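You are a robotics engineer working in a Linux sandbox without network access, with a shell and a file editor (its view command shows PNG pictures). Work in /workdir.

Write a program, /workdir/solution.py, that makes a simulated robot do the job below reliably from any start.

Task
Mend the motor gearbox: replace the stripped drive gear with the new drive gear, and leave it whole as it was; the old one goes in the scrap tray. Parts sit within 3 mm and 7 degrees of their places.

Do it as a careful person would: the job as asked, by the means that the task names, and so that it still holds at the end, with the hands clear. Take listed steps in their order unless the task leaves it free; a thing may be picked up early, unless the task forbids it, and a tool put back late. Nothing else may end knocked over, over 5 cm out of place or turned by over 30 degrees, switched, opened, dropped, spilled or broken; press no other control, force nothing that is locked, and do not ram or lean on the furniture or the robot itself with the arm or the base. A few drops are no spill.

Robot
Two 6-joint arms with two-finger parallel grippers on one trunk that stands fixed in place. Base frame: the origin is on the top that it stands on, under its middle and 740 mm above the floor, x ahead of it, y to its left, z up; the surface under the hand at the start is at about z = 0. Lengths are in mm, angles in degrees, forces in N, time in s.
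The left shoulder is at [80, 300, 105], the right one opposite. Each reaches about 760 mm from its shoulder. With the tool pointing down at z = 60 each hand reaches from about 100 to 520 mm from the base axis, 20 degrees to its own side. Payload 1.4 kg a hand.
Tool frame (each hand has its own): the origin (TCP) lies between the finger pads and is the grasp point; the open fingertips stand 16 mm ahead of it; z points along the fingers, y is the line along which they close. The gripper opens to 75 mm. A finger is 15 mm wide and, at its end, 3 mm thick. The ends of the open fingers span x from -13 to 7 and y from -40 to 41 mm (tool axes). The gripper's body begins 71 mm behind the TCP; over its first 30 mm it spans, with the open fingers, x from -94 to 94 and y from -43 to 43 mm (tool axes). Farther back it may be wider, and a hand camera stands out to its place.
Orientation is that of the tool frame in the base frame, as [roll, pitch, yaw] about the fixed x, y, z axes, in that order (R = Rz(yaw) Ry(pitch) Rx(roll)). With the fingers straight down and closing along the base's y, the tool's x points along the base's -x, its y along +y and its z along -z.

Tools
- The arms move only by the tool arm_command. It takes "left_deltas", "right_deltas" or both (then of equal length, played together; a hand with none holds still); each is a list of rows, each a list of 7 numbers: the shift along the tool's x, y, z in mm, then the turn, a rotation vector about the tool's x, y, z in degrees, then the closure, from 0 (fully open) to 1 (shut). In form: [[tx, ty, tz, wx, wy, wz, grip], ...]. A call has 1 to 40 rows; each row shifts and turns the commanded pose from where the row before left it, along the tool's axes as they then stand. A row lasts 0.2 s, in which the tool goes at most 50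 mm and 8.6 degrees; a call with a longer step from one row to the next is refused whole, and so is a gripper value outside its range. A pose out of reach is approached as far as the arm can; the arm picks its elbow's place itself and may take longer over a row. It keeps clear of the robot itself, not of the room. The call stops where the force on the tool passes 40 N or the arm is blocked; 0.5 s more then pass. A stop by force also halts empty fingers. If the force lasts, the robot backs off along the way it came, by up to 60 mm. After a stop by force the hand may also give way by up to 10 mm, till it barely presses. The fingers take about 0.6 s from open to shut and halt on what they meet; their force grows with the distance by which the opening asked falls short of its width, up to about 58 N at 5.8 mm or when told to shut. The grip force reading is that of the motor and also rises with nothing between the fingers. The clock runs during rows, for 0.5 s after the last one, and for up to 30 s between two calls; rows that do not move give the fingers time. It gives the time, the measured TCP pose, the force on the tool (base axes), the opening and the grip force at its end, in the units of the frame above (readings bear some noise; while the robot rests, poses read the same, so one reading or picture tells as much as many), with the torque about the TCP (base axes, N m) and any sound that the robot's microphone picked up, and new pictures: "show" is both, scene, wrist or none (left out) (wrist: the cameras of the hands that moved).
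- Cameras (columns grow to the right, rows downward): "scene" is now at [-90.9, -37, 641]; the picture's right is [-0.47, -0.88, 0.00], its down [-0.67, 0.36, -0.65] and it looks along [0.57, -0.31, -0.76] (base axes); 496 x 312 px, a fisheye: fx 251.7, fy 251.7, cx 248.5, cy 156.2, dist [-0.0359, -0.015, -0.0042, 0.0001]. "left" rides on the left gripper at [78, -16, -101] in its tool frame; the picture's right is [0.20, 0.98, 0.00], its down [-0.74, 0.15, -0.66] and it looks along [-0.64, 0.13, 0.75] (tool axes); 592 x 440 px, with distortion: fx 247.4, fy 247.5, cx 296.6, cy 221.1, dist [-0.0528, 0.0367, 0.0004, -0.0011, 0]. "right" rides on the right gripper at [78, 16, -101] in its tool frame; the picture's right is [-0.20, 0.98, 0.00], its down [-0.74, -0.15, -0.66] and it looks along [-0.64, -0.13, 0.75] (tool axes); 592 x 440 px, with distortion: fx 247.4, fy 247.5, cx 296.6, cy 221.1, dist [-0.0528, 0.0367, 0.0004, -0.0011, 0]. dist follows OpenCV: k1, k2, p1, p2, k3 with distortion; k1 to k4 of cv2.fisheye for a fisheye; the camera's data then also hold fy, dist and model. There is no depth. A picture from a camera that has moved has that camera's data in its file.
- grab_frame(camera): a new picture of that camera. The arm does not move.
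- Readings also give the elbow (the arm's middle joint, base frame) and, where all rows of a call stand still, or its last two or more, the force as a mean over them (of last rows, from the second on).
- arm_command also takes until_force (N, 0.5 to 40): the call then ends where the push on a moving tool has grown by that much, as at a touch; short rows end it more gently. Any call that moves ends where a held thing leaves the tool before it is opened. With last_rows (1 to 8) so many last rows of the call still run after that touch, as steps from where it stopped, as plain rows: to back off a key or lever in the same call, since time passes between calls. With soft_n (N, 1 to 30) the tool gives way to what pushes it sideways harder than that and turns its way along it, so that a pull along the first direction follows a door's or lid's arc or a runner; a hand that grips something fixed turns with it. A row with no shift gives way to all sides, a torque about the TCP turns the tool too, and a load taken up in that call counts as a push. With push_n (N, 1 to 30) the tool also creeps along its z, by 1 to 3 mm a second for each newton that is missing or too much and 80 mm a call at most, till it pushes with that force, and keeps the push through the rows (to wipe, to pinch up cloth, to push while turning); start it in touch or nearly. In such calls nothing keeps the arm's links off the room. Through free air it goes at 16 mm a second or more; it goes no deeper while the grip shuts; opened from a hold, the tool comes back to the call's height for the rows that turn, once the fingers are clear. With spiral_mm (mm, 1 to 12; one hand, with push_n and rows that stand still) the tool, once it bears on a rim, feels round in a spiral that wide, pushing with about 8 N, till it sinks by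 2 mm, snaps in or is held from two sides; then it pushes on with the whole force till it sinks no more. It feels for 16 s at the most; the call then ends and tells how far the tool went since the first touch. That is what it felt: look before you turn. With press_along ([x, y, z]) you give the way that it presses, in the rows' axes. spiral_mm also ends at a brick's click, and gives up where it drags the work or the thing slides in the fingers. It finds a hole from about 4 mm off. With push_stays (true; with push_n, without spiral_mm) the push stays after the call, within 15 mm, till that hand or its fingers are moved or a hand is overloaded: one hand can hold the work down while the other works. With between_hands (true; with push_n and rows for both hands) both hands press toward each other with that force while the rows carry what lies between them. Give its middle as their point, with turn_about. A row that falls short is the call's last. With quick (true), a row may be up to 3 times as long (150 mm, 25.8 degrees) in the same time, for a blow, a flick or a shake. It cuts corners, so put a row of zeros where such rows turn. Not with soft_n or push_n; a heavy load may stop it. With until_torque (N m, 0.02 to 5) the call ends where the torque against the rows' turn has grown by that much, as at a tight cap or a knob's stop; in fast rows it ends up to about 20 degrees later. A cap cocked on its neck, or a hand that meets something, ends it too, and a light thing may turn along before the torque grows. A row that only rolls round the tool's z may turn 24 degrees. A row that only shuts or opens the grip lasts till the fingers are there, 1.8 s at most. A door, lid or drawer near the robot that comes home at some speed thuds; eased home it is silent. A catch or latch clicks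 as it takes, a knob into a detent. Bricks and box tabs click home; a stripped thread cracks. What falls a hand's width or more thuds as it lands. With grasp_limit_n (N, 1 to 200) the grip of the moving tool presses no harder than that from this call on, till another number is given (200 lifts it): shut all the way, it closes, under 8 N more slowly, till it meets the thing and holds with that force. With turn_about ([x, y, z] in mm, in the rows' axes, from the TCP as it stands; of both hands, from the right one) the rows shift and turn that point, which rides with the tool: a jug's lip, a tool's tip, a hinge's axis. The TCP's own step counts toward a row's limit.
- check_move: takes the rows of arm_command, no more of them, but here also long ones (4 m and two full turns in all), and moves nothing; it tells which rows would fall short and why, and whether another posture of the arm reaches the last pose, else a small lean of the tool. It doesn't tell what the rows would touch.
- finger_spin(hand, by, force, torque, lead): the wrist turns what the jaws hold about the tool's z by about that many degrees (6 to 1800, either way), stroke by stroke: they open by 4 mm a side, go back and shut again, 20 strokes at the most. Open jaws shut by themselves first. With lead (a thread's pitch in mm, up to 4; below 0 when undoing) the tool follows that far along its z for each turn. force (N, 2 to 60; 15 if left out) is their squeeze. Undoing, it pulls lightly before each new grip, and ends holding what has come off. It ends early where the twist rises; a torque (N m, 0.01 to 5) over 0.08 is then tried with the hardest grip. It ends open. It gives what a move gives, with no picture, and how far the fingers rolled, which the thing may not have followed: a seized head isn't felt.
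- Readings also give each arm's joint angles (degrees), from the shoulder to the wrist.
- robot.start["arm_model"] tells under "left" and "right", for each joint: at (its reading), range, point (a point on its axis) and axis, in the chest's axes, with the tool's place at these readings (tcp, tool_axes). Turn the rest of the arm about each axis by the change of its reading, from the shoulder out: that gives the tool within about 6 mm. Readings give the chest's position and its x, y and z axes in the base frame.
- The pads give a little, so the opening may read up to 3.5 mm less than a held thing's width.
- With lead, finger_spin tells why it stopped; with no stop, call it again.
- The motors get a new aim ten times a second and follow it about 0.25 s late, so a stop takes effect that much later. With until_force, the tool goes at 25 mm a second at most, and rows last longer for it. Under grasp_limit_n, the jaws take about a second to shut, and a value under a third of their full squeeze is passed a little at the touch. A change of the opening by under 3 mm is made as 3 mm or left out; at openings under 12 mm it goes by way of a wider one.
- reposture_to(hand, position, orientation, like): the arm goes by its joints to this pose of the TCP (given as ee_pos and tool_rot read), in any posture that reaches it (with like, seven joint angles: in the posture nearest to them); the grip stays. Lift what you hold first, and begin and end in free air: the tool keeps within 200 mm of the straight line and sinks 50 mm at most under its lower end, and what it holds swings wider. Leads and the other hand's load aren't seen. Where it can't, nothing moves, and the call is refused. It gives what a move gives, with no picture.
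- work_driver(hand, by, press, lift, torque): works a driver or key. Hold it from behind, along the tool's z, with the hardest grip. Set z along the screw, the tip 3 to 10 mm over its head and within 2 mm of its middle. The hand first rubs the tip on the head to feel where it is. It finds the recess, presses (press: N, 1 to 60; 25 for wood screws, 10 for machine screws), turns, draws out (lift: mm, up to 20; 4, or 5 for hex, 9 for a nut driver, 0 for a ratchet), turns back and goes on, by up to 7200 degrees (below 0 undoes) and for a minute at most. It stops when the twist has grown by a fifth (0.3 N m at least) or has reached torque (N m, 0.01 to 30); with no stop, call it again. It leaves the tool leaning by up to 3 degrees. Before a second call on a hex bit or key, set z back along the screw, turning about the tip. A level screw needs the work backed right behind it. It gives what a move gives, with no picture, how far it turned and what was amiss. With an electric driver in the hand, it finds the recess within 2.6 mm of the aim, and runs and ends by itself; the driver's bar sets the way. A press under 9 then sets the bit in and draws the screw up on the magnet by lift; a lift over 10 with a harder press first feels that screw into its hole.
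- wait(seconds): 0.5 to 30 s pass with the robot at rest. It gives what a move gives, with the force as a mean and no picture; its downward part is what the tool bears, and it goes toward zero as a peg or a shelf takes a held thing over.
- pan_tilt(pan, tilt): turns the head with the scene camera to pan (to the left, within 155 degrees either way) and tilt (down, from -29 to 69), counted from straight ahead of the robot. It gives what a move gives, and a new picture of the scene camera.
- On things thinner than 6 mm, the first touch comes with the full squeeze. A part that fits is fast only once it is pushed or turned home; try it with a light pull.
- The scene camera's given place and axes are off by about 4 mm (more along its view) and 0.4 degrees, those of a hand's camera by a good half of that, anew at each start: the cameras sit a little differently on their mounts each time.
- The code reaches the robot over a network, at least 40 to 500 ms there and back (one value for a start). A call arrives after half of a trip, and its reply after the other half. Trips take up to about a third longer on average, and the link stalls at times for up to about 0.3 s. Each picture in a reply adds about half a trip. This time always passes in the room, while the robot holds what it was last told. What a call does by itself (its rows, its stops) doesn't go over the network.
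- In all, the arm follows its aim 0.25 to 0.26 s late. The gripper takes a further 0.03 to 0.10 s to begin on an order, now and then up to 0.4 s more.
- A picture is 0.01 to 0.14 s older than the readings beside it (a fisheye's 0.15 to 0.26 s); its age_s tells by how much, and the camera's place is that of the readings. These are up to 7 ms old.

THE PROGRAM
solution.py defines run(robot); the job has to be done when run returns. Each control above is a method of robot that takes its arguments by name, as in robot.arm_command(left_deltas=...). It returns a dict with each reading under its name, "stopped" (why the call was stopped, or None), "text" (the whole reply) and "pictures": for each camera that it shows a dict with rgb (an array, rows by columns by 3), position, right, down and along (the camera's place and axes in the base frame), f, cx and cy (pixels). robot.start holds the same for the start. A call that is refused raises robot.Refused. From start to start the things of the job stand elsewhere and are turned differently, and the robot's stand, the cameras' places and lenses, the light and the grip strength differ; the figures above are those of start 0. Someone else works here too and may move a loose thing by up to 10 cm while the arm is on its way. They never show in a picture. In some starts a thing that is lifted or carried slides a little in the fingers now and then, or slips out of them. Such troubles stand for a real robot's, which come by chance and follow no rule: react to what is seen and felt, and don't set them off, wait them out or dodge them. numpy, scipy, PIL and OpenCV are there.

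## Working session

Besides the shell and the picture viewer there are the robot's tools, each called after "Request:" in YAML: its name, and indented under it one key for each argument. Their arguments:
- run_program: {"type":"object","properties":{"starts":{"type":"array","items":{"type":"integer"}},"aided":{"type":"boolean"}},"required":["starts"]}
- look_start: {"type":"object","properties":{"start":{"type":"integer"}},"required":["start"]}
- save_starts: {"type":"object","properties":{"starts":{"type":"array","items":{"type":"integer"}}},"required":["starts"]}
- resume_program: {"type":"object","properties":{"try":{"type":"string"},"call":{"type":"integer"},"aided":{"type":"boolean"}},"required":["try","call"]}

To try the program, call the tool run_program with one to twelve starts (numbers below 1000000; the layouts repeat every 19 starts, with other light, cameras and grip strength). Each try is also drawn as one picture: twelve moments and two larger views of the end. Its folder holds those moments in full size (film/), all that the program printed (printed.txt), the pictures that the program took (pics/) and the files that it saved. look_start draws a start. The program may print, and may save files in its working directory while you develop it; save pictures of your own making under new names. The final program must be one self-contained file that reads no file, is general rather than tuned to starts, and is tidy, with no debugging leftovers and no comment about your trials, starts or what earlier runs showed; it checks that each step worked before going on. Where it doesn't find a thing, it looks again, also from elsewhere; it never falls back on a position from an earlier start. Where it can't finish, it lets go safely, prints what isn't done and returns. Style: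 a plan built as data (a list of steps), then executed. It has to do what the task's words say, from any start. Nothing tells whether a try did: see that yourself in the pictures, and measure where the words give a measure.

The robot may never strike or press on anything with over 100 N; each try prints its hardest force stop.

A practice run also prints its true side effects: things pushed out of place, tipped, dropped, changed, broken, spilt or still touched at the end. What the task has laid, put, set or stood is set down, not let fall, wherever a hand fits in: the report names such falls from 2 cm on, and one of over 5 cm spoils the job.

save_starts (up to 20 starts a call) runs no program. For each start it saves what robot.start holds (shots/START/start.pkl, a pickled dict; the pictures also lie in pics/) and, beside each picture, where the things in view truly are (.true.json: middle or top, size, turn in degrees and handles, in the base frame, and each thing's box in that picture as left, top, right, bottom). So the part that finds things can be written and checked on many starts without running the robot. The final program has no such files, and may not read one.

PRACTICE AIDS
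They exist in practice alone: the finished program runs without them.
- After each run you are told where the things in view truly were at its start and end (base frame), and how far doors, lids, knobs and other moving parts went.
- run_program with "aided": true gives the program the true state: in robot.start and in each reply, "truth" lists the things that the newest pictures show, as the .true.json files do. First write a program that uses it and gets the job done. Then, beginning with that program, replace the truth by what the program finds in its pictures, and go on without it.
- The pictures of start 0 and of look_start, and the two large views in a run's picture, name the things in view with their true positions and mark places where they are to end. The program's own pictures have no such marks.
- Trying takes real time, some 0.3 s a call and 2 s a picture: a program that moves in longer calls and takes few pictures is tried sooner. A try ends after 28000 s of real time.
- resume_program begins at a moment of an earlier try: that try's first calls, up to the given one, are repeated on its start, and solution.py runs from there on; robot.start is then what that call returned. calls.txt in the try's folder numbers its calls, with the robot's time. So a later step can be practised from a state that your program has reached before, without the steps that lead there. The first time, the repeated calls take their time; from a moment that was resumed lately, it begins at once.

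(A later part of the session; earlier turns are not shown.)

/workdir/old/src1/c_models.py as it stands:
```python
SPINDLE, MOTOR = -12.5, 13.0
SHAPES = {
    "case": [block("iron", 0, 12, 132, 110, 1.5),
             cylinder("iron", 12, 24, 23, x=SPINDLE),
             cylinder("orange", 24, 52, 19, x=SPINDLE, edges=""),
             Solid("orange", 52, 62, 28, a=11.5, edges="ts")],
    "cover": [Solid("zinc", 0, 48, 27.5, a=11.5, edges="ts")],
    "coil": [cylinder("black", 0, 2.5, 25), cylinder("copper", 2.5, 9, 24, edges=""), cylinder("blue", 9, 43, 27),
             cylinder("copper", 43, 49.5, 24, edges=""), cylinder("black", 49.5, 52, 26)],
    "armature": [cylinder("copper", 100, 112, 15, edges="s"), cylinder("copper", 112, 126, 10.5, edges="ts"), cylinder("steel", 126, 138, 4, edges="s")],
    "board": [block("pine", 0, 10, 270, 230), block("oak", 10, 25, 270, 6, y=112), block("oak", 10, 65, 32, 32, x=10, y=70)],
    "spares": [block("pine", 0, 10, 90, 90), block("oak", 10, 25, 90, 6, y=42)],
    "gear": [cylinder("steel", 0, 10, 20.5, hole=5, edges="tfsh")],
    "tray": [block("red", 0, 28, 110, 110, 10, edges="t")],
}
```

```bash
cd /workdir/runs/006_start5; grep -v "^  #" notes.txt | sed 's/servo \[.*//' | cut -c1-230 | head -150
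```

```text
mount True True
LOOK 1 board q 0.92 board 1202 0.98 rest 312 0.70 moved [-2.72 -1.62 -1.1   0.21  1.6  -1.21] held 
   servo err [ 0.82 -0.04 -1.2   0.05  0.13 -0.28] 
LOOK 2 over q 0.92 case 336 0.88 cover 80 0.80 coil 449 0.92 armature 69 0.83 new gear 116 0.69 board 593 0.98 spares 292 0.96 moved [ 0.38  1.7   0.24  0.64 -0.35 -0.36] held 
   servo err [-0.88  0.51  0.83  0.01 -0.26 -0.12] 
LOOK 4 over coil q 0.81 case 49 0.91 cover 126 0.93 coil 731 0.70 armature 119 0.90 new gear 206 0.69 spares 375 0.97 moved [-0.04  0.88  0.17  0.25 -0.19  0.16] held 
   servo err [-0.87  0.22 -0.38  0.45  0.08 -0.13] 
LOOK 5 at coil q 0.79 case 307 0.71 cover 126 0.79 coil 688 0.78 armature 28 0.60 new gear 178 0.60 spares 421 0.97 moved [-0.98  0.05 -0.11  0.18  0.11 -0.08] held 
   servo err [-0.18  0.05 -0.73 -0.09 -0.23  0.09] 
LOOK 6 settle q 0.75 case 290 0.64 cover 127 0.69 coil 692 0.73 armature 28 0.60 new gear 180 0.59 spares 423 0.97 moved [ 0.01  0.06 -0.04  0.   -0.03  0.05] held 
   servo err [-0.13  0.18 -0.17 -0.17  0.17  0.04] 
   settled [-0.09  0.26 -0.22 -0.17  0.14  0.08]
grip 54.3
LOOK 7 held q 0.79 case 284 0.65 cover 127 0.93 coil 691 0.76 armature 28 0.60 new gear 180 0.60 spares 424 0.97 moved [ 0.1   0.3   0.13  0.05 -0.06  0.03] held [ 0.44  0.01  0.14  0.09 -0.36  0.  ]
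LOOK 8 lifting q 0.73 case 79 0.77 cover 237 0.61 coil 783 0.70 armature 111 0.43 new gear 200 0.62 spares 407 0.98 moved [-0.37  0.41 -0.49  0.15  0.06  0.01] held [ 0.42  0.01  0.07  0.02 -0.36  0.  ]
   servo err [ 0.94 -1.23  1.52 -0.33  0.01  0.25] 
LOOK 9 lifted q 0.75 case 19 1.00 cover 180 0.48 coil 792 0.78 armature 284 0.57 new gear 173 0.81 spares 330 0.96 moved [ 0.07 -0.24  0.06  0.03 -0.05 -0.09] held [ 0.46  0.02  0.11 -0.19 -0.34 -0.  ]
   servo err [ 0.53 -0.39  0.18 -0.23 -0.11  0.22] 
LOOK 10 over q 0.89 coil 792 0.83 board 696 1.00 rest 390 0.83 moved [-0.69 -1.32 -1.35 -0.55 -0.01  0.45] held [ 0.47  0.02  0.04 -0.13 -0.38 -0.  ]
   servo err [-1.47 -0.34  1.15 -0.2  -0.03  0.25] 
LOOK 11 hover q 0.86 coil 793 0.71 board 700 1.00 rest 187 0.91 moved [-0.63 -0.59 -0.37 -0.31  0.03  0.23] held [ 0.49  0.   -0.01 -0.06 -0.41 -0.  ]
   servo err [-0.12  0.17 -0.5   0.33 -0.06 -0.18] 
LOOK 12 settle q 0.84 coil 793 0.70 board 683 0.97 rest 190 0.95 moved [-0.24 -0.11 -0.3  -0.03  0.03  0.01] held [ 0.49 -0.01 -0.01 -0.03 -0.41 -0.  ]
   servo err [-0.87 -0.66 -1.43 -0.13  0.23  0.04] 
LOOK 13 settle q 0.85 coil 793 0.70 board 720 1.00 rest 177 0.95 moved [-0.04  0.1   0.    0.01 -0.    0.02] held [ 0.5  -0.01 -0.01 -0.03 -0.42 -0.  ]
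   servo err [ 0.85  0.44  0.96  0.09 -0.22  0.07] 
LOOK 14 settle q 0.85 coil 793 0.70 board 698 1.00 rest 192 0.91 moved [-0.22  0.31 -0.17 -0.03 -0.03  0.09] held [ 0.5  -0.02 -0.   -0.02 -0.42 -0.  ]
   servo err [-0.52 -0.99 -0.52  0.    0.28 -0.15] 
   settled [-0.78 -0.68 -0.69 -0.03  0.24 -0.06]
LOOK 15 down q 0.90 coil 794 0.80 board 687 1.00 rest 174 0.97 moved [ 0.69 -0.68  0.89  0.02 -0.14 -0.13] held [ 0.5   0.01  0.05  0.02 -0.43  0.  ]
   servo err [-0.52 -0.08 -0.73 -0.07  0.04 -0.01] 
seat err [ 0.27 -0.79  0.22 -0.03 -0.12 -0.14]
LOOK 16 released q 0.91 coil 802 0.82 board 686 0.99 rest 178 0.97 moved [-0.1  -0.68 -0.31 -0.11  0.05 -0.07] held 
LOOK 17 left q 0.81 coil 832 0.63 board 743 0.99 rest 87 1.00 moved [-0.51  0.24 -0.37 -0.02  0.14  0.01] held 
   servo err [ 3.17  0.86  0.73  0.23 -0.25 -0.03] 
LOOK 18 survey q 0.77 case 258 0.67 cover 155 0.69 armature 210 0.52 new gear 157 0.68 board 240 0.95 spares 338 0.96 moved [ 1.09  1.07  0.83  0.23 -0.4  -0.09] held 
   servo err [ 1.84 -0.03  0.4  -0.33 -0.25 -0.23] 
LOOK 19 survey q 0.87 case 359 0.82 cover 132 0.91 armature 241 0.56 new gear 197 0.67 board 534 0.98 rest 266 0.91 spares 479 0.99 moved [-0.12 -0.23 -0.27  0.1   0.03 -0.28] held 
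   servo err [-1.42 -0.42 -1.64 -0.    0.14  0.05] 
LOOK 20 survey q 0.83 case 322 0.96 cover 135 0.83 armature 188 0.49 new gear 32 0.77 spares 120 1.00 moved [ 0.99  0.4   0.62  0.03 -0.27 -0.02] held 
   servo err [0.41 0.3  1.19 0.03 0.18 0.29] 
LOOK 21 survey q 0.80 case 263 0.64 cover 150 0.83 armature 166 0.44 new gear 140 0.70 board 348 0.96 spares 333 0.98 moved [-0.26  0.63  0.33  0.1  -0.07 -0.08] held 
   servo err [-0.57 -0.61  0.02 -0.13 -0.11 -0.3 ] 
LOOK 22 over armature q 0.79 case 70 0.87 cover 228 0.76 armature 285 0.60 new gear 198 0.71 spares 398 0.98 moved [ 0.05  0.32  0.2   0.08 -0.09  0.08] held 
   servo err [ 0.09  0.46  0.43  0.05 -0.01  0.45] 
LOOK 23 at armature q 0.74 case 311 0.83 cover 235 0.59 armature 236 0.42 new gear 177 0.62 spares 418 0.98 moved [-0.4  -0.32  0.05  0.1  -0.05 -0.15] held 
   servo err [-0.26  0.37 -0.95  0.21  0.27  0.09] 
LOOK 24 settle q 0.75 case 292 0.89 cover 237 0.59 armature 242 0.43 new gear 178 0.64 spares 421 0.98 moved [-0.34 -0.32  0.05  0.08 -0.05 -0.07] held 
   servo err [ 0.22 -0.01 -0.58 -0.09 -0.1   0.  ] 
   settled [-0.09 -0.34 -0.53 -0.03 -0.13 -0.07]
grip 34.1
LOOK 25 held q 0.79 case 292 0.90 cover 243 0.65 armature 157 0.49 new gear 178 0.63 spares 420 0.98 moved [-0.1   0.04  0.2  -0.01 -0.01  0.01] held [ 0.69  1.35  1.49 -3.13  1.31  0.02]
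LOOK 26 lifting q 0.70 case 174 0.83 cover 287 0.43 armature 196 0.43 new gear 186 0.64 spares 429 0.98 moved [-0.27  0.07 -0.05  0.08  0.01 -0.03] held [ 0.71  1.51  1.36 -3.2   1.71  0.01]
   servo err [-0.51  1.08 -1.57  0.06  0.32 -0.01] 
LOOK 27 lifted q 0.69 case 74 0.83 cover 300 0.46 armature 230 0.43 new gear 196 0.71 spares 409 0.97 moved [ 0.25  0.51  0.26  0.05 -0.07  0.11] held [ 0.64  1.62  1.26 -3.32  1.83  0.02]
   servo err [-0.64 -0.13 -1.19 -0.21  0.04  0.17] 
LOOK 28 over q 0.81 coil 573 0.69 armature 213 0.47 board 670 1.00 rest 249 0.89 moved [-0.06 -1.35  0.02 -0.26 -0.02 -0.07] held [ 0.61  1.75  1.16 -3.44  1.9   0.02]
   servo err [-1.32 -0.21  0.38 -0.12  0.19 -0.19] 
LOOK 29 hover q 0.84 coil 577 0.74 armature 232 0.49 board 746 1.00 rest 320 0.90 moved [-0.32 -0.52 -0.11 -0.12  0.05 -0.02] held [ 0.63  1.8   0.98 -3.72  1.92  0.02]
   servo err [0.18 0.95 1.06 0.07 0.1  0.18] 
LOOK 30 settle q 0.84 coil 575 0.74 armature 231 0.52 board 745 1.00 rest 321 0.90 moved [-0.16  0.44 -0.16 -0.06  0.    0.15] held [ 0.65  1.96  0.77 -3.99  1.96  0.02]
   servo err [-0.38  0.34 -0.07  0.26  0.2   0.15] 
LOOK 31 settle q 0.83 coil 578 0.72 armature 229 0.53 board 743 0.99 rest 321 0.90 moved [ 0.01 -0.26 -0.08 -0.06 -0.02 -0.05] held [ 0.69  2.12  0.54 -4.25  1.99  0.02]
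   servo err [ 0.35 -0.01 -0.81 -0.09  0.08 -0.14] 
LOOK 32 settle q 0.85 coil 574 0.76 armature 231 0.55 board 718 0.99 rest 320 0.90 moved [ 0.02  0.05  0.01 -0.05 -0.03  0.05] held [ 0.72  2.25  0.32 -4.5   2.06  0.02]
   servo err [-0.24  0.29 -0.54  0.21  0.11  0.11] 
   settled [ 0.31  0.51 -0.67  0.08  0.32  0.17]
LOOK 33 in q 0.87 coil 570 0.80 armature 211 0.55 board 762 0.99 rest 356 0.90 moved [-0.21 -0.28 -0.15 -0.05  0.06 -0.05] held [ 0.81  2.35  0.15 -4.7   2.08  0.03]
   servo err [ 0.08  0.36  1.37  0.04 -0.04  0.15] 
LOOK 34 down q 0.88 coil 584 0.83 armature 154 0.62 board 884 0.98 rest 357 0.84 moved [ 0.52 -0.81  0.81 -0.07 -0.15 -0.16] held [ 0.84  2.44  0.03 -4.91  2.12  0.03]
   servo err [ 2.2   1.55  9.31  0.63 -1.85  0.15] 
seat err [ 6.    1.63 10.69  0.47 -1.81 -0.02]
LOOK 35 released q 0.80 coil 585 0.87 armature 173 0.01 board 867 0.98 rest 359 0.64 moved [-0.48 -0.46 -0.65 -0.07  0.13 -0.08] held 
LOOK 36 left q 0.63 coil 622 0.69 armature 235 0.03 board 432 0.97 rest 152 0.36 moved [-0.09  0.28  0.09  0.04  0.    0.04] held 
   servo err [ 2.85  0.73 -0.54  0.26 -0.76  0.02] 
LOOK 37 survey q 0.83 case 391 0.83 cover 208 0.51 new gear 135 0.60 board 485 0.95 spares 321 0.96 moved [ 0.55 -0.11  0.38  0.17 -0.24 -0.2 ] held 
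   servo err [-0.69 -0.38  2.93 -0.26 -0.36 -0.05] 
LOOK 38 survey q 0.82 case 402 0.88 cover 179 0.52 armature 103 0.00 new gear 227 0.67 board 553 0.98 rest 132 0.72 spares 479 0.99 moved [ 0.35  0.3  -0.33  0.03  0.08 -0.11] held 
   servo err [ 0.83  1.14 -2.58  0.24  0.71  0.23] 
LOOK 39 survey q 0.72 case 370 0.86 cover 188 0.37 new gear 82 0.66 spares 74 1.00 moved [ 0.59  0.46  0.69  0.09 -0.21 -0.02] held 
   servo err [-0.61  0.1  -0.23  0.34  0.16  0.15] 
LOOK 40 survey q 0.82 case 388 0.78 cover 206 0.51 new gear 134 0.61 board 496 0.94 spares 322 0.97 moved [-0.09  0.45 -0.07  0.15 -0.    0.01] held 
   servo err [-0.07 -0.13  0.61  0.06 -0.1   0.12] 
LOOK 41 over cover q 0.66 case 339 0.81 cover 343 0.37 new gear 80 0.87 spares 201 0.84 moved [ 2.93  0.89  0.55  0.07 -0.54  0.41] held 
   servo err [ 1.01 -0.17  0.12 -0.02  0.17  0.14] 
LOOK 42 at cover q 0.69 case 473 0.87 cover 219 0.31 spares 10 0.48 moved [ 1.81  0.86  0.21  0.03 -0.3   0.15] held 
   servo err [-1.77 -1.11 -1.86 -0.15  0.15 -0.23] 
LOOK 43 settle q 0.72 case 483 0.91 cover 233 0.36 spares 14 0.53 moved [-0.2  -0.28  0.02  0.   -0.03 -0.14] held 
   servo err [-1.12  0.89  0.55  0.14  0.21  0.25] 
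LOOK 44 settle q 0.68 case 454 0.87 cover 257 0.30 spares 24 0.97 moved [-0.17 -0.05  0.08  0.03 -0.02 -0.11] held 
   servo err [ 1.37 -1.14  0.63 -0.18 -0.19  0.05] 
LOOK 45 settle q 0.71 case 479 0.88 cover 217 0.33 moved [ 0.07 -0.07  0.01  0.02 -0.06 -0.03] held 
   servo err [-2.06  1.32 -1.08  0.21  0.41 -0.06] 
   settled [-2.    1.25 -1.07  0.23  0.36 -0.07]
grip 55.5
LOOK 46 held q 0.73 case 494 0.87 cover 180 0.34 moved [ 0.21 -0.02  0.09 -0.   -0.07 -0.01] held [ 0.07 -0.03 -0.09 -0.36 -0.23  0.01]
LOOK 47 lifting q 0.62 case 457 0.71 cover 180 0.38 old gear 72 0.60 moved [ 0.5   0.03 -0.21 -0.01 -0.09  0.03] held [ 0.17 -0.15 -0.14 -0.5  -0.27  0.03]
   servo err [-0.25  0.03  0.67 -0.01 -0.07 -0.05] 
LOOK 48 lifted q 0.56 case 424 0.65 cover 179 0.33 ratchet 83 0.80 old gear 185 0.47 moved [ 0.51 -0.29  0.27 -0.07 -0.12  0.01] held [ 0.23 -0.22 -0.19 -0.58 -0.28  0.05]
   servo err [-0.21  0.2   1.3  -0.09 -0.02 -0.02] 
LOOK 49 over q 0.72 cover 182 0.37 coil 113 0.90 armature 115 0.44 board 616 1.00 rest 291 0.39 moved [ 0.13 -1.19 -1.12 -0.57 -0.19  0.23] held [ 0.35 -0.14 -0.06 -0.36 -0.16  0.04]
   servo err [-1.13 -2.56  0.15 -0.32 -0.34  0.08] 
LOOK 50 hover q 0.83 cover 182 0.37 coil 90 0.95 board 639 1.00 rest 196 0.65 moved [ 0.81 -0.76  0.06 -0.23 -0.29 -0.16] held [ 0.35 -0.1  -0.05 -0.26 -0.15  0.03]
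   servo err [-0.13  0.48  0.   -0.22  0.02  0.04] 
   settled [ 0.69 -0.28  0.08 -0.39 -0.2  -0.13]
LOOK 51 down q 0.87 cover 180 0.37 coil 86 0.93 board 669 1.00 rest 149 0.89 moved [ 0.17 -0.38 -0.24 -0.3  -0.2   0.1 ] held [ 0.34 -0.07 -0.04 -0.21 -0.15  0.02]
   servo err [-0.18  1.32 -0.18  0.49  0.41  0.19] 
seat err [-0.15  1.05 -0.43  0.24  0.25  0.29]
LOOK 52 released q 0.83 cover 234 0.38 coil 15 1.00 board 592 1.00 rest 149 0.86 moved [ 0.18 -0.65 -0.42 -0.09  0.03 -0.15] held 
LOOK 53 left q 0.67 cover 372 0.47 coil 379 0.72 armature 166 0.30 board 640 0.96 rest 272 0.39 moved [-0.17  0.26 -0.55 -0.06 -0.01  0.16] held 
   servo err [ 0.18 -0.07  0.69  0.05  0.25  0.03] 
LOOK 54 survey q 0.80 case 428 0.73 bearing 146 0.85 ratchet 96 0.63 spacer 26 0.06 old gear 140 0.41 new gear 143 0.61 board 511 0.98 spares 322 0.98 moved [ 0.89  1.79  1.01  0.3  -0.36  0.1 ] held 
   servo err [ 0.82  0.24  1.19  0.04 -0.38  0.12] 
LOOK 55 survey q 0.82 case 417 0.83 armature 73 0.00 bearing 118 0.64 ratchet 91 0.56 spacer 35 0.35 old gear 117 0.77 new gear 233 0.65 board 570 0.98 rest 113 0.78 spares 481 0.99 moved [-0.1   0.08 -0.67  0.05  0.14 -0.15] held
   servo err [ 0.33 -0.59 -1.35  0.08  0.33 -0.24] 
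LOOK 56 survey q 0.72 case 381 0.79 bearing 145 0.76 ratchet 101 0.78 spacer 33 0.02 old gear 139 0.35 spares 147 0.96 moved [ 0.44  0.22  0.96  0.07 -0.25 -0.08] held 
   servo err [-0.71 -0.93 -0.27  0.55 -0.03  0.38] 
LOOK 57 survey q 0.80 case 423 0.75 bearing 145 0.82 ratchet 96 0.68 spacer 25 0.06 old gear 139 0.42 new gear 139 0.59 board 508 0.96 spares 321 0.95 moved [ 0.05  0.39 -0.06  0.12 -0.02 -0.  ] held 
   servo err [ 0.16  1.11 -1.02 -0.    0.02 -0.04] 
LOOK 58 over bearing q 0.80 case 620 0.70 bearing 238 0.75 ratchet 148 0.78 old gear 192 0.49 new gear 201 0.71 board 467 0.97 spares 449 0.98 moved [ 0.19 -1.19  0.07 -0.12 -0.09 -0.17] held 
   servo err [ 0.29  0.53  0.78 -0.19  0.03  0.3 ] 
LOOK 59 at bearing q 0.78 case 626 0.75 bearing 245 0.74 ratchet 160 0.79 old gear 200 0.50 new gear 204 0.73 spares 455 0.98 moved [ 0.76  0.45  0.59 -0.04 -0.11  0.12] held 
   servo err [-0.67 -0.03 -0.48  0.11  0.1  -0.26] 
   settled [ 0.1   0.41  0.11  0.07 -0.01 -0.15]
grip 24.1
LOOK 60 held q 0.78 case 624 0.76 bearing 241 0.73 ratchet 134 0.75 old gear 195 0.54 new gear 203 0.71 spares 453 0.98 moved [-0.02  0.82 -0.25  0.14  0.06  0.14] held [ 0.91  0.33  0.32  0.51  0.03 -0.  ]
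LOOK 61 lifting q 0.77 case 619 0.72 bearing 241 0.75 ratchet 142 0.79 old gear 193 0.54 new gear 201 0.68 spares 449 0.98 moved [ 0.32  0.17  0.19 -0.01 -0.05  0.05] held [ 0.95  0.25  0.35  0.77 -0.09  0.  ]
   servo err [-0.86 -0.4  -0.05  0.13  0.05 -0.01] 
LOOK 62 lifted q 0.80 case 617 0.70 bearing 239 0.72 ratchet 175 0.80 old gear 190 0.53 new gear 199 0.70 board 468 0.96 spares 448 0.98 moved [-0.11 -0.62 -0.29 -0.01 -0.03 -0.13] held [ 1.03  0.26  0.51  0.91 -0.19 -0.  ]
   servo err [-0.03 -1.06  0.09 -0.35  0.07  0.04] 
LOOK 63 over q 0.65 case 359 0.63 coil 618 0.87 armature 205 0.27 bearing 273 0.67 ratchet 21 0.60 spacer 26 0.75 old gear 103 0.35 board 613 0.66 rest 358 0.57 moved [ 0.49 -1.28  0.31 -0.2  -0.02  0.16] held [ 0.91  0.26  0.62  
   servo err [ 0.63 -1.46 -0.19 -0.14 -0.03 -0.06] 
LOOK 64 hover q 0.77 case 242 0.92 coil 452 0.88 armature 123 0.67 bearing 272 0.63 old gear 6 0.00 board 613 0.72 rest 298 0.78 moved [ 0.36 -0.8   0.07 -0.03 -0.01 -0.15] held [ 0.85  0.19  0.54  1.5  -0.15 -0.02]
   servo err [-0.07  0.43 -0.75 -0.09  0.11  0.17] 
LOOK 65 settle q 0.82 case 239 0.94 coil 458 0.88 armature 80 0.67 bearing 274 0.66 old gear 6 0.00 board 597 0.85 rest 286 0.75 moved [-0.    0.13 -0.07 -0.02  0.03  0.01] held [ 0.84  0.13  0.56  1.73 -0.17 -0.01]
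   servo err [-1.54 -0.04 -0.62 -0.06  0.29  0.01] 
LOOK 66 settle q 0.78 case 256 0.92 coil 455 0.89 armature 121 0.67 bearing 275 0.64 old gear 6 0.00 board 610 0.72 rest 301 0.81 moved [-0.2   0.2  -0.17  0.01  0.06  0.08] held [ 0.82  0.08  0.6   1.93 -0.19 -0.01]
   servo err [ 0.08 -0.52  0.08 -0.06 -0.11 -0.07] 
   settled [-0.26 -0.32 -0.05 -0.03 -0.25 -0.  ]
LOOK 67 down q 0.78 case 200 0.98 coil 376 0.88 armature 94 0.69 bearing 276 0.67 board 496 0.68 rest 272 0.81 moved [ 0.32  0.43  0.34  0.01 -0.06  0.12] held [ 0.84  0.04  0.66  2.08 -0.18 -0.01]
   servo err [-0.67 -0.54 -0.73 -0.01  0.04 -0.1 ] 
seat err [-0.39 -0.12 -0.33  0.04 -0.16  0.02]
LOOK 68 released q 0.73 case 215 0.77 coil 375 0.88 armature 94 0.69 bearing 298 0.58 board 504 0.64 rest 272 0.84 moved [-0.28  0.34 -0.27  0.01  0.07  0.08] held 
LOOK 69 left q 0.69 case 337 0.71 coil 593 0.90 armature 167 0.32 bearing 272 0.73 old gear 70 0.42 board 602 0.65 rest 375 0.61 moved [ 0.03 -0.97 -0.05 -0.08  0.01 -0.16] held 
   servo err [-1.37  0.29 -0.12  0.02  0.2   0.08] 
LOOK 70 survey q 0.81 case 432 0.75 bearing 83 0.63 ratchet 111 0.93 spacer 25 0.00 old gear 139 0.44 new gear 140 0.56 board 497 0.97 spares 321 0.98 moved [ 0.16  0.55  0.34  0.18 -0.16 -0.09] held 
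   servo err [-0.19 -0.06  0.64 -0.18 -0.2  -0.03] 
LOOK 71 survey q 0.83 case 422 0.84 armature 70 0.04 bearing 223 0.70 ratchet 107 0.82 spacer 35 0.54 old gear 117 0.76 new gear 223 0.64 board 566 0.98 rest 115 0.76 spares 486 0.99 moved [-0.22  0.27 -0.48  0.07  0.06 -0.08] hel
   servo err [ 0.02 -2.03 -1.3   0.24  0.57 -0.2 ] 
LOOK 72 survey q 0.75 case 361 0.84 ratchet 116 0.89 spacer 33 0.00 old gear 127 0.45 new gear 91 0.68 spares 79 1.00 moved [ 0.43 -0.07  0.54  0.05 -0.2  -0.16] held 
```

View /workdir/runs/006_start5/film.png

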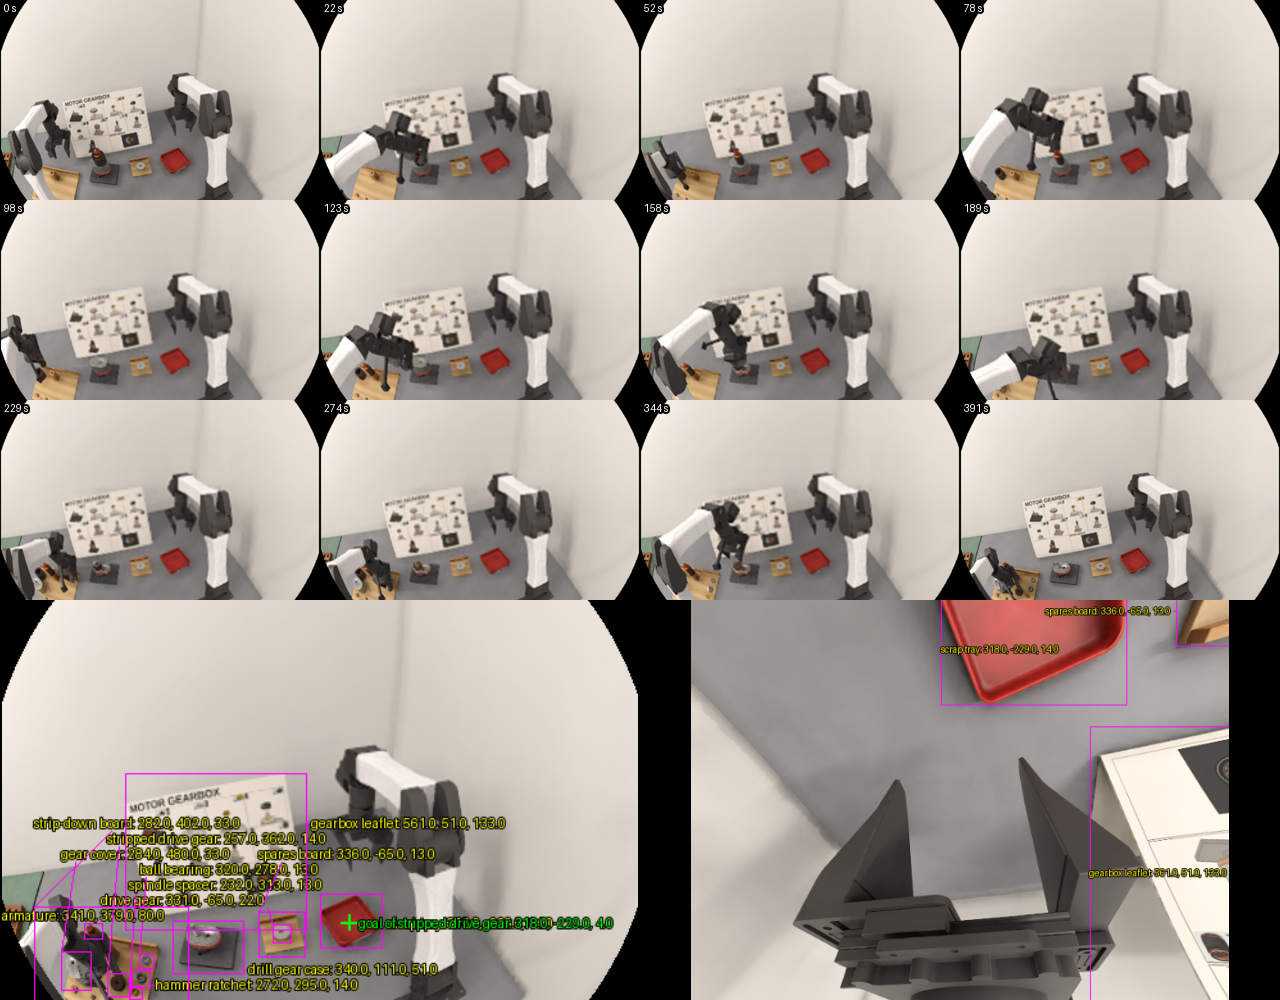

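```bash
cd /workdir && ls && wc -l src/* dev/*.py && cat src/a_head.py src/b_shape.py src/c_models.py
```

```text
__pycache__
dev
old
pics
runs
shots
solution.py
src
start0
   85 src/a_head.py
  107 src/b_shape.py
   53 src/c_models.py
  206 src/d_view.py
   69 src/e_belief.py
  202 src/f_arm.py
   77 dev/ba.py
   41 dev/ba1.py
   64 dev/base.py
   11 dev/crop.py
   30 dev/dbg.py
   15 dev/e1.py
   43 dev/e2.py
   53 dev/e3.py
   75 dev/e4.py
   94 dev/e5.py
   58 dev/fing.py
   33 dev/geo.py
   17 dev/grid.py
   30 dev/k2.py
   44 dev/kin.py
    8 dev/ld.py
   15 dev/mont.py
    6 dev/t.py
   14 dev/vz.py
 1450 total
import re
from dataclasses import dataclass

import cv2
import numpy as np
from scipy.linalg import block_diag
from scipy.spatial import ConvexHull
from scipy.spatial.transform import Rotation


# ----------------------------------------------------------------------------- frames

UP = np.array([0.0, 0.0, 1.0])


def turn(vector):
    """The rotation matrix of a rotation vector in degrees."""
    return cv2.Rodrigues(np.radians(np.asarray(vector, float)))[0]


def turn_of(rotation):
    """The rotation vector, in degrees, of a rotation matrix."""
    return Rotation.from_matrix(rotation).as_rotvec(degrees=True)


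def frame(place=(0, 0, 0), rotation=None):
    pose = np.eye(4)
    pose[:3, 3] = place
    if rotation is not None:
        pose[:3, :3] = rotation
    return pose


def upright(x, y, yaw=0.0, z=0.0):
    return frame((x, y, z), turn((0, 0, yaw)))


def inverse(pose):
    return frame(-pose[:3, :3].T @ pose[:3, 3], pose[:3, :3].T)


def carry(pose, points):
    return np.asarray(points, float) @ pose[:3, :3].T + pose[:3, 3]


def nudge(six):
    """The frame of a shift (mm) and a turn (degrees)."""
    return frame(six[:3], turn(six[3:]))


def shifted(pose, by):
    return frame(pose[:3, 3] + by, pose[:3, :3])


def gap_between(pose, other):
    """The shift (mm) and the turn (degrees), in base axes, that take `pose` to `other`."""
    return np.r_[other[:3, 3] - pose[:3, 3], turn_of(other[:3, :3] @ pose[:3, :3].T)]


def toward(pose, other, share):
    gap = share * gap_between(pose, other)
    return frame(pose[:3, 3] + gap[:3], turn(gap[3:]) @ pose[:3, :3])


def heading(vector):
    return float(np.degrees(np.arctan2(vector[1], vector[0])))


def bearing(angle):
    return np.array([np.cos(np.radians(angle)), np.sin(np.radians(angle)), 0.0])


def wrap(angle, period=360.0):
    return (angle + period / 2) % period - period / 2


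def unit(vectors):
    return vectors / np.maximum(np.linalg.norm(vectors, axis=-1, keepdims=True), 1e-9)


def tool_axes(course, pitch):
    """Fingers that close level and point `pitch` degrees below the heading `course`."""
    return turn((0, 0, course)) @ turn((0, 90 + pitch, 0))


# ----------------------------------------------------------------------------- shapes

def tone(rgb):
    """Log brightness, warmth and greenness: their steps outlast a change of light."""
    log = np.log(np.asarray(rgb, np.float32) + 20)
    red, green, blue = log[..., 0], log[..., 1], log[..., 2]
    return np.stack([0.2 * red + 0.3 * green + 0.1 * blue, red - blue,
                     1.5 * (green - 0.5 * (red + blue))], axis=-1)


COLOURS = {  # a face that looks up, a face that looks sideways
    "table": ((132, 132, 138), (132, 132, 138)),
    "iron": ((85, 85, 92), (55, 56, 62)),
    "black": ((62, 62, 64), (35, 35, 37)),
    "blue": ((62, 64, 75), (45, 50, 62)),
    "orange": ((210, 95, 55), (175, 70, 38)),
    "copper": ((160, 72, 28), (140, 60, 20)),
    "zinc": ((170, 170, 168), (125, 125, 123)),
    "steel": ((165, 163, 160), (115, 110, 105)),
    "brass": ((190, 155, 70), (140, 110, 45)),
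    "seal": ((75, 120, 200), (75, 120, 200)),
    "rust": ((105, 70, 48), (70, 42, 24)),
    "ratchet": ((140, 135, 130), (68, 68, 78)),
    "bush": ((140, 85, 15), (140, 85, 15)),
    "pine": ((205, 170, 115), (145, 115, 72)),
    "oak": ((190, 138, 88), (128, 80, 40)),
    "red": ((150, 28, 28), (120, 20, 20)),
    "hole": ((45, 35, 28), (45, 35, 28)),
}
TONES = {name: tone(faces) for name, faces in COLOURS.items()}


class Solid:
    """An upright prism whose outline is a rectangle (half sides a, b) grown by r.

    `edges` names those worth looking for: t(op), f(oot), s(ides). A `hollow` one is open at the top.
    """

    def __init__(self, colour, z0, z1, r, x=0.0, y=0.0, a=0.0, b=0.0, edges="tfs", hollow=False):
        self.colour, self.edges, self.hollow = colour, edges, hollow
        self.z0, self.z1, self.r = z0, z1, r
        self.centre, self.half = np.array([x, y], float), np.array([a, b], float)
        angles = np.radians(np.arange(0, 360, 10 if r > 3 else 45))
        normals = np.c_[np.cos(angles), np.sin(angles), 0 * angles]
        reach = normals[:, :2] @ self.centre + np.abs(normals[:, :2]) @ self.half + r
        self.planes = np.vstack([[0, 0, 1, -z1], [0, 0, -1, z0], np.c_[normals, -reach]])
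        self.middle = np.array([x, y, (z0 + z1) / 2])
        self.bound = np.hypot(np.hypot(a, b) + r, (z1 - z0) / 2) + 1
        self.rim = self.outline()

    def outline(self):
        """The middles and the runs of short pieces round the outline."""
        step = np.clip((self.r + self.half.max()) / 10, 1.0, 5.0)
        signs = np.array([(1, 1), (-1, 1), (-1, -1), (1, -1), (1, 1)])
        knots = []
        for k in range(4):
            angles = np.linspace(k, k + 1, 2 + int(self.r * np.pi / 2 / step)) * np.pi / 2
            arc = signs[k] * self.half + self.r * np.c_[np.cos(angles), np.sin(angles)]
            side = (signs[k + 1] - signs[k]) * self.half
            count = int(np.ceil(np.linalg.norm(side) / step))
            knots += [*arc[:-1], *(arc[-1] + side * i / count for i in range(count))]
        runs = np.roll(knots, -1, axis=0) - knots
        return self.centre + knots + runs / 2, runs

    def samples(self, eye):
        """For each edge seen from `eye`, the middles and the runs of its pieces."""
        middles, runs = self.rim
        lines = [(np.c_[middles, np.full(len(runs), z)], np.c_[runs, np.zeros(len(runs))])
                 for kind, z in (("t", self.z1), ("f", self.z0)) if kind in self.edges]
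        if "s" in self.edges:
            rays = middles - eye[:2]
            ahead = self.centre - eye[:2]
            aside = np.arctan2(rays @ (-ahead[1], ahead[0]), rays @ ahead)
            count = max(2, int((self.z1 - self.z0) / 2))
            run = UP * (self.z1 - self.z0) / count
            for widest in middles[[aside.argmin(), aside.argmax()]]:
                lines.append((np.r_[widest, self.z0] + np.outer(np.arange(count) + 0.5, run),
                              np.tile(run, (count, 1))))
        return lines

    def distance(self, points):
        aside = np.linalg.norm(np.maximum(np.abs(points[:, :2] - self.centre) - self.half, 0), axis=1) - self.r
        above = np.maximum(self.z0 - points[:, 2], points[:, 2] - self.z1)
        return np.hypot(np.maximum(np.abs(aside) if self.hollow else aside, 0), np.maximum(above, 0))


def block(colour, z0, z1, length, width, bevel=0.5, **more):
    return Solid(colour, z0, z1, bevel, a=length / 2 - bevel, b=width / 2 - bevel, **more)


def patch(colour, z, r, **more):
    """A round mark or the mouth of a hole on a face that looks up."""
    return Solid(colour, z - 0.1, z + 0.02, r, **{"edges": "t", **more})


def entry(planes, eye, rays, hollow=False):
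    """Where rays from `eye` meet a convex body (inf if never), and by which plane they enter it."""
    height = planes[:, :3] @ eye + planes[:, 3]
    slope = rays @ planes[:, :3].T
    slope[np.abs(slope) < 1e-9] = 1e-9
    at = -height / slope
    inward = np.where(slope < 0, at, -np.inf)
    first, last = inward.max(axis=1), np.where(slope > 0, at, np.inf).min(axis=1)
    plane = inward.argmax(axis=1)
    return np.where((first < last) & (last > 0), np.where(hollow & (plane == 0), last, first), np.inf), plane


SPINDLE, MOTOR = -13.0, 13.0
BOARD_TOP = 8.7
SHAPES = {
    "case": [block("iron", 0, 15, 132, 110, 1.5, edges="t"),
             Solid("iron", 15, 25, 26.3, x=SPINDLE, edges="f"),
             Solid("orange", 25, 52, 19, x=SPINDLE, edges=""),
             Solid("orange", 52, 61.6, 27.9, a=12.8, edges="ts"),
             Solid("zinc", 61.7, 66, 24.5, a=12.8, edges="", hollow=True),
             patch("bush", 62, 5, x=MOTOR),
             Solid("steel", 62, 102, 4, x=SPINDLE, edges="s")],
    "cover": [Solid("zinc", 0, 48, 28.2, a=12.7, edges="ts"), patch("hole", 48, 17.5, x=MOTOR)],
    "coil": [Solid("black", 0, 5.4, 25.7), Solid("copper", 5.4, 9.4, 24, edges=""), Solid("blue", 9.4, 44.6, 26.6),
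             Solid("copper", 44.6, 48, 24, edges=""), Solid("black", 48, 52, 25.7), patch("hole", 52, 19.3)],
    "armature": [Solid("steel", 0, 45, 4, edges="fs"), Solid("black", 45, 53, 16, edges="s"),
                 Solid("copper", 56, 64, 15.2, edges=""), Solid("blue", 64, 100, 16.8),
                 Solid("copper", 100, 108, 15.2, edges="s"), Solid("copper", 108, 125.3, 10.8, edges="ts"),
                 Solid("steel", 125.3, 138, 3.9, edges="s")],
    "bearing": [Solid("steel", 0, 8, 13, edges="fs"), patch("seal", 8.02, 10.7), patch("steel", 8.04, 7), patch("hole", 8.06, 5)],
    "ratchet": [Solid("ratchet", 0, 8, 16), patch("hole", 8, 5)],
    "spacer": [Solid("brass", 0, 8, 10), patch("hole", 8, 5)],
    "old gear": [Solid("rust", 0, 10, 20.7), patch("hole", 10, 5.0)],
    "new gear": [Solid("steel", 0, 10, 21.0), patch("hole", 10, 5.0)],
    "board": [block("pine", 0, BOARD_TOP, 270, 230, edges="t"), block("oak", BOARD_TOP, 24, 270, 7.8, y=111.1),
              *(Solid("oak", BOARD_TOP, 20, 13, x=x, y=-80, edges="") for x in (-94, -31, 31, 94))],
    "rest": [block("oak", BOARD_TOP, 64.5, 29.5, 29.5), patch("hole", 64.5, 5.5)],
    "spares": [block("pine", 0, 9, 90, 90, edges="t"), block("oak", 9, 25, 90, 7.4, y=41.3)],
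    "tray": [block("red", 4, 28, 109.2, 109.2, 12, edges="t", hollow=True)],
}


@dataclass(frozen=True)
class Part:
    """A part of the gearbox, with its foot's place in the case."""
    width: float
    weight: float
    toe: float  # the height of the fingertips over its foot when it is held
    x: float
    z: float
    mouth: float  # the height from which its foot is free of what is under it


PARTS = {
    "coil": Part(54.3, 4.0, 18, MOTOR, 110, 194),
    "armature": Part(34, 2.5, 76, MOTOR, 56, 110),
    "cover": Part(56, 1.5, 10, 0, 62, 103),
    "bearing": Part(26, 0.2, 1.5, SPINDLE, 95, 103),
    "ratchet": Part(32, 0.4, 1.5, SPINDLE, 86, 103),
    "spacer": Part(20, 0.15, 1.5, SPINDLE, 78, 103),
    "old gear": Part(42.5, 0.9, 1.5, SPINDLE, 68, 103),
    "new gear": Part(42.5, 0.9, 1.5, SPINDLE, 68, 103),
}
```

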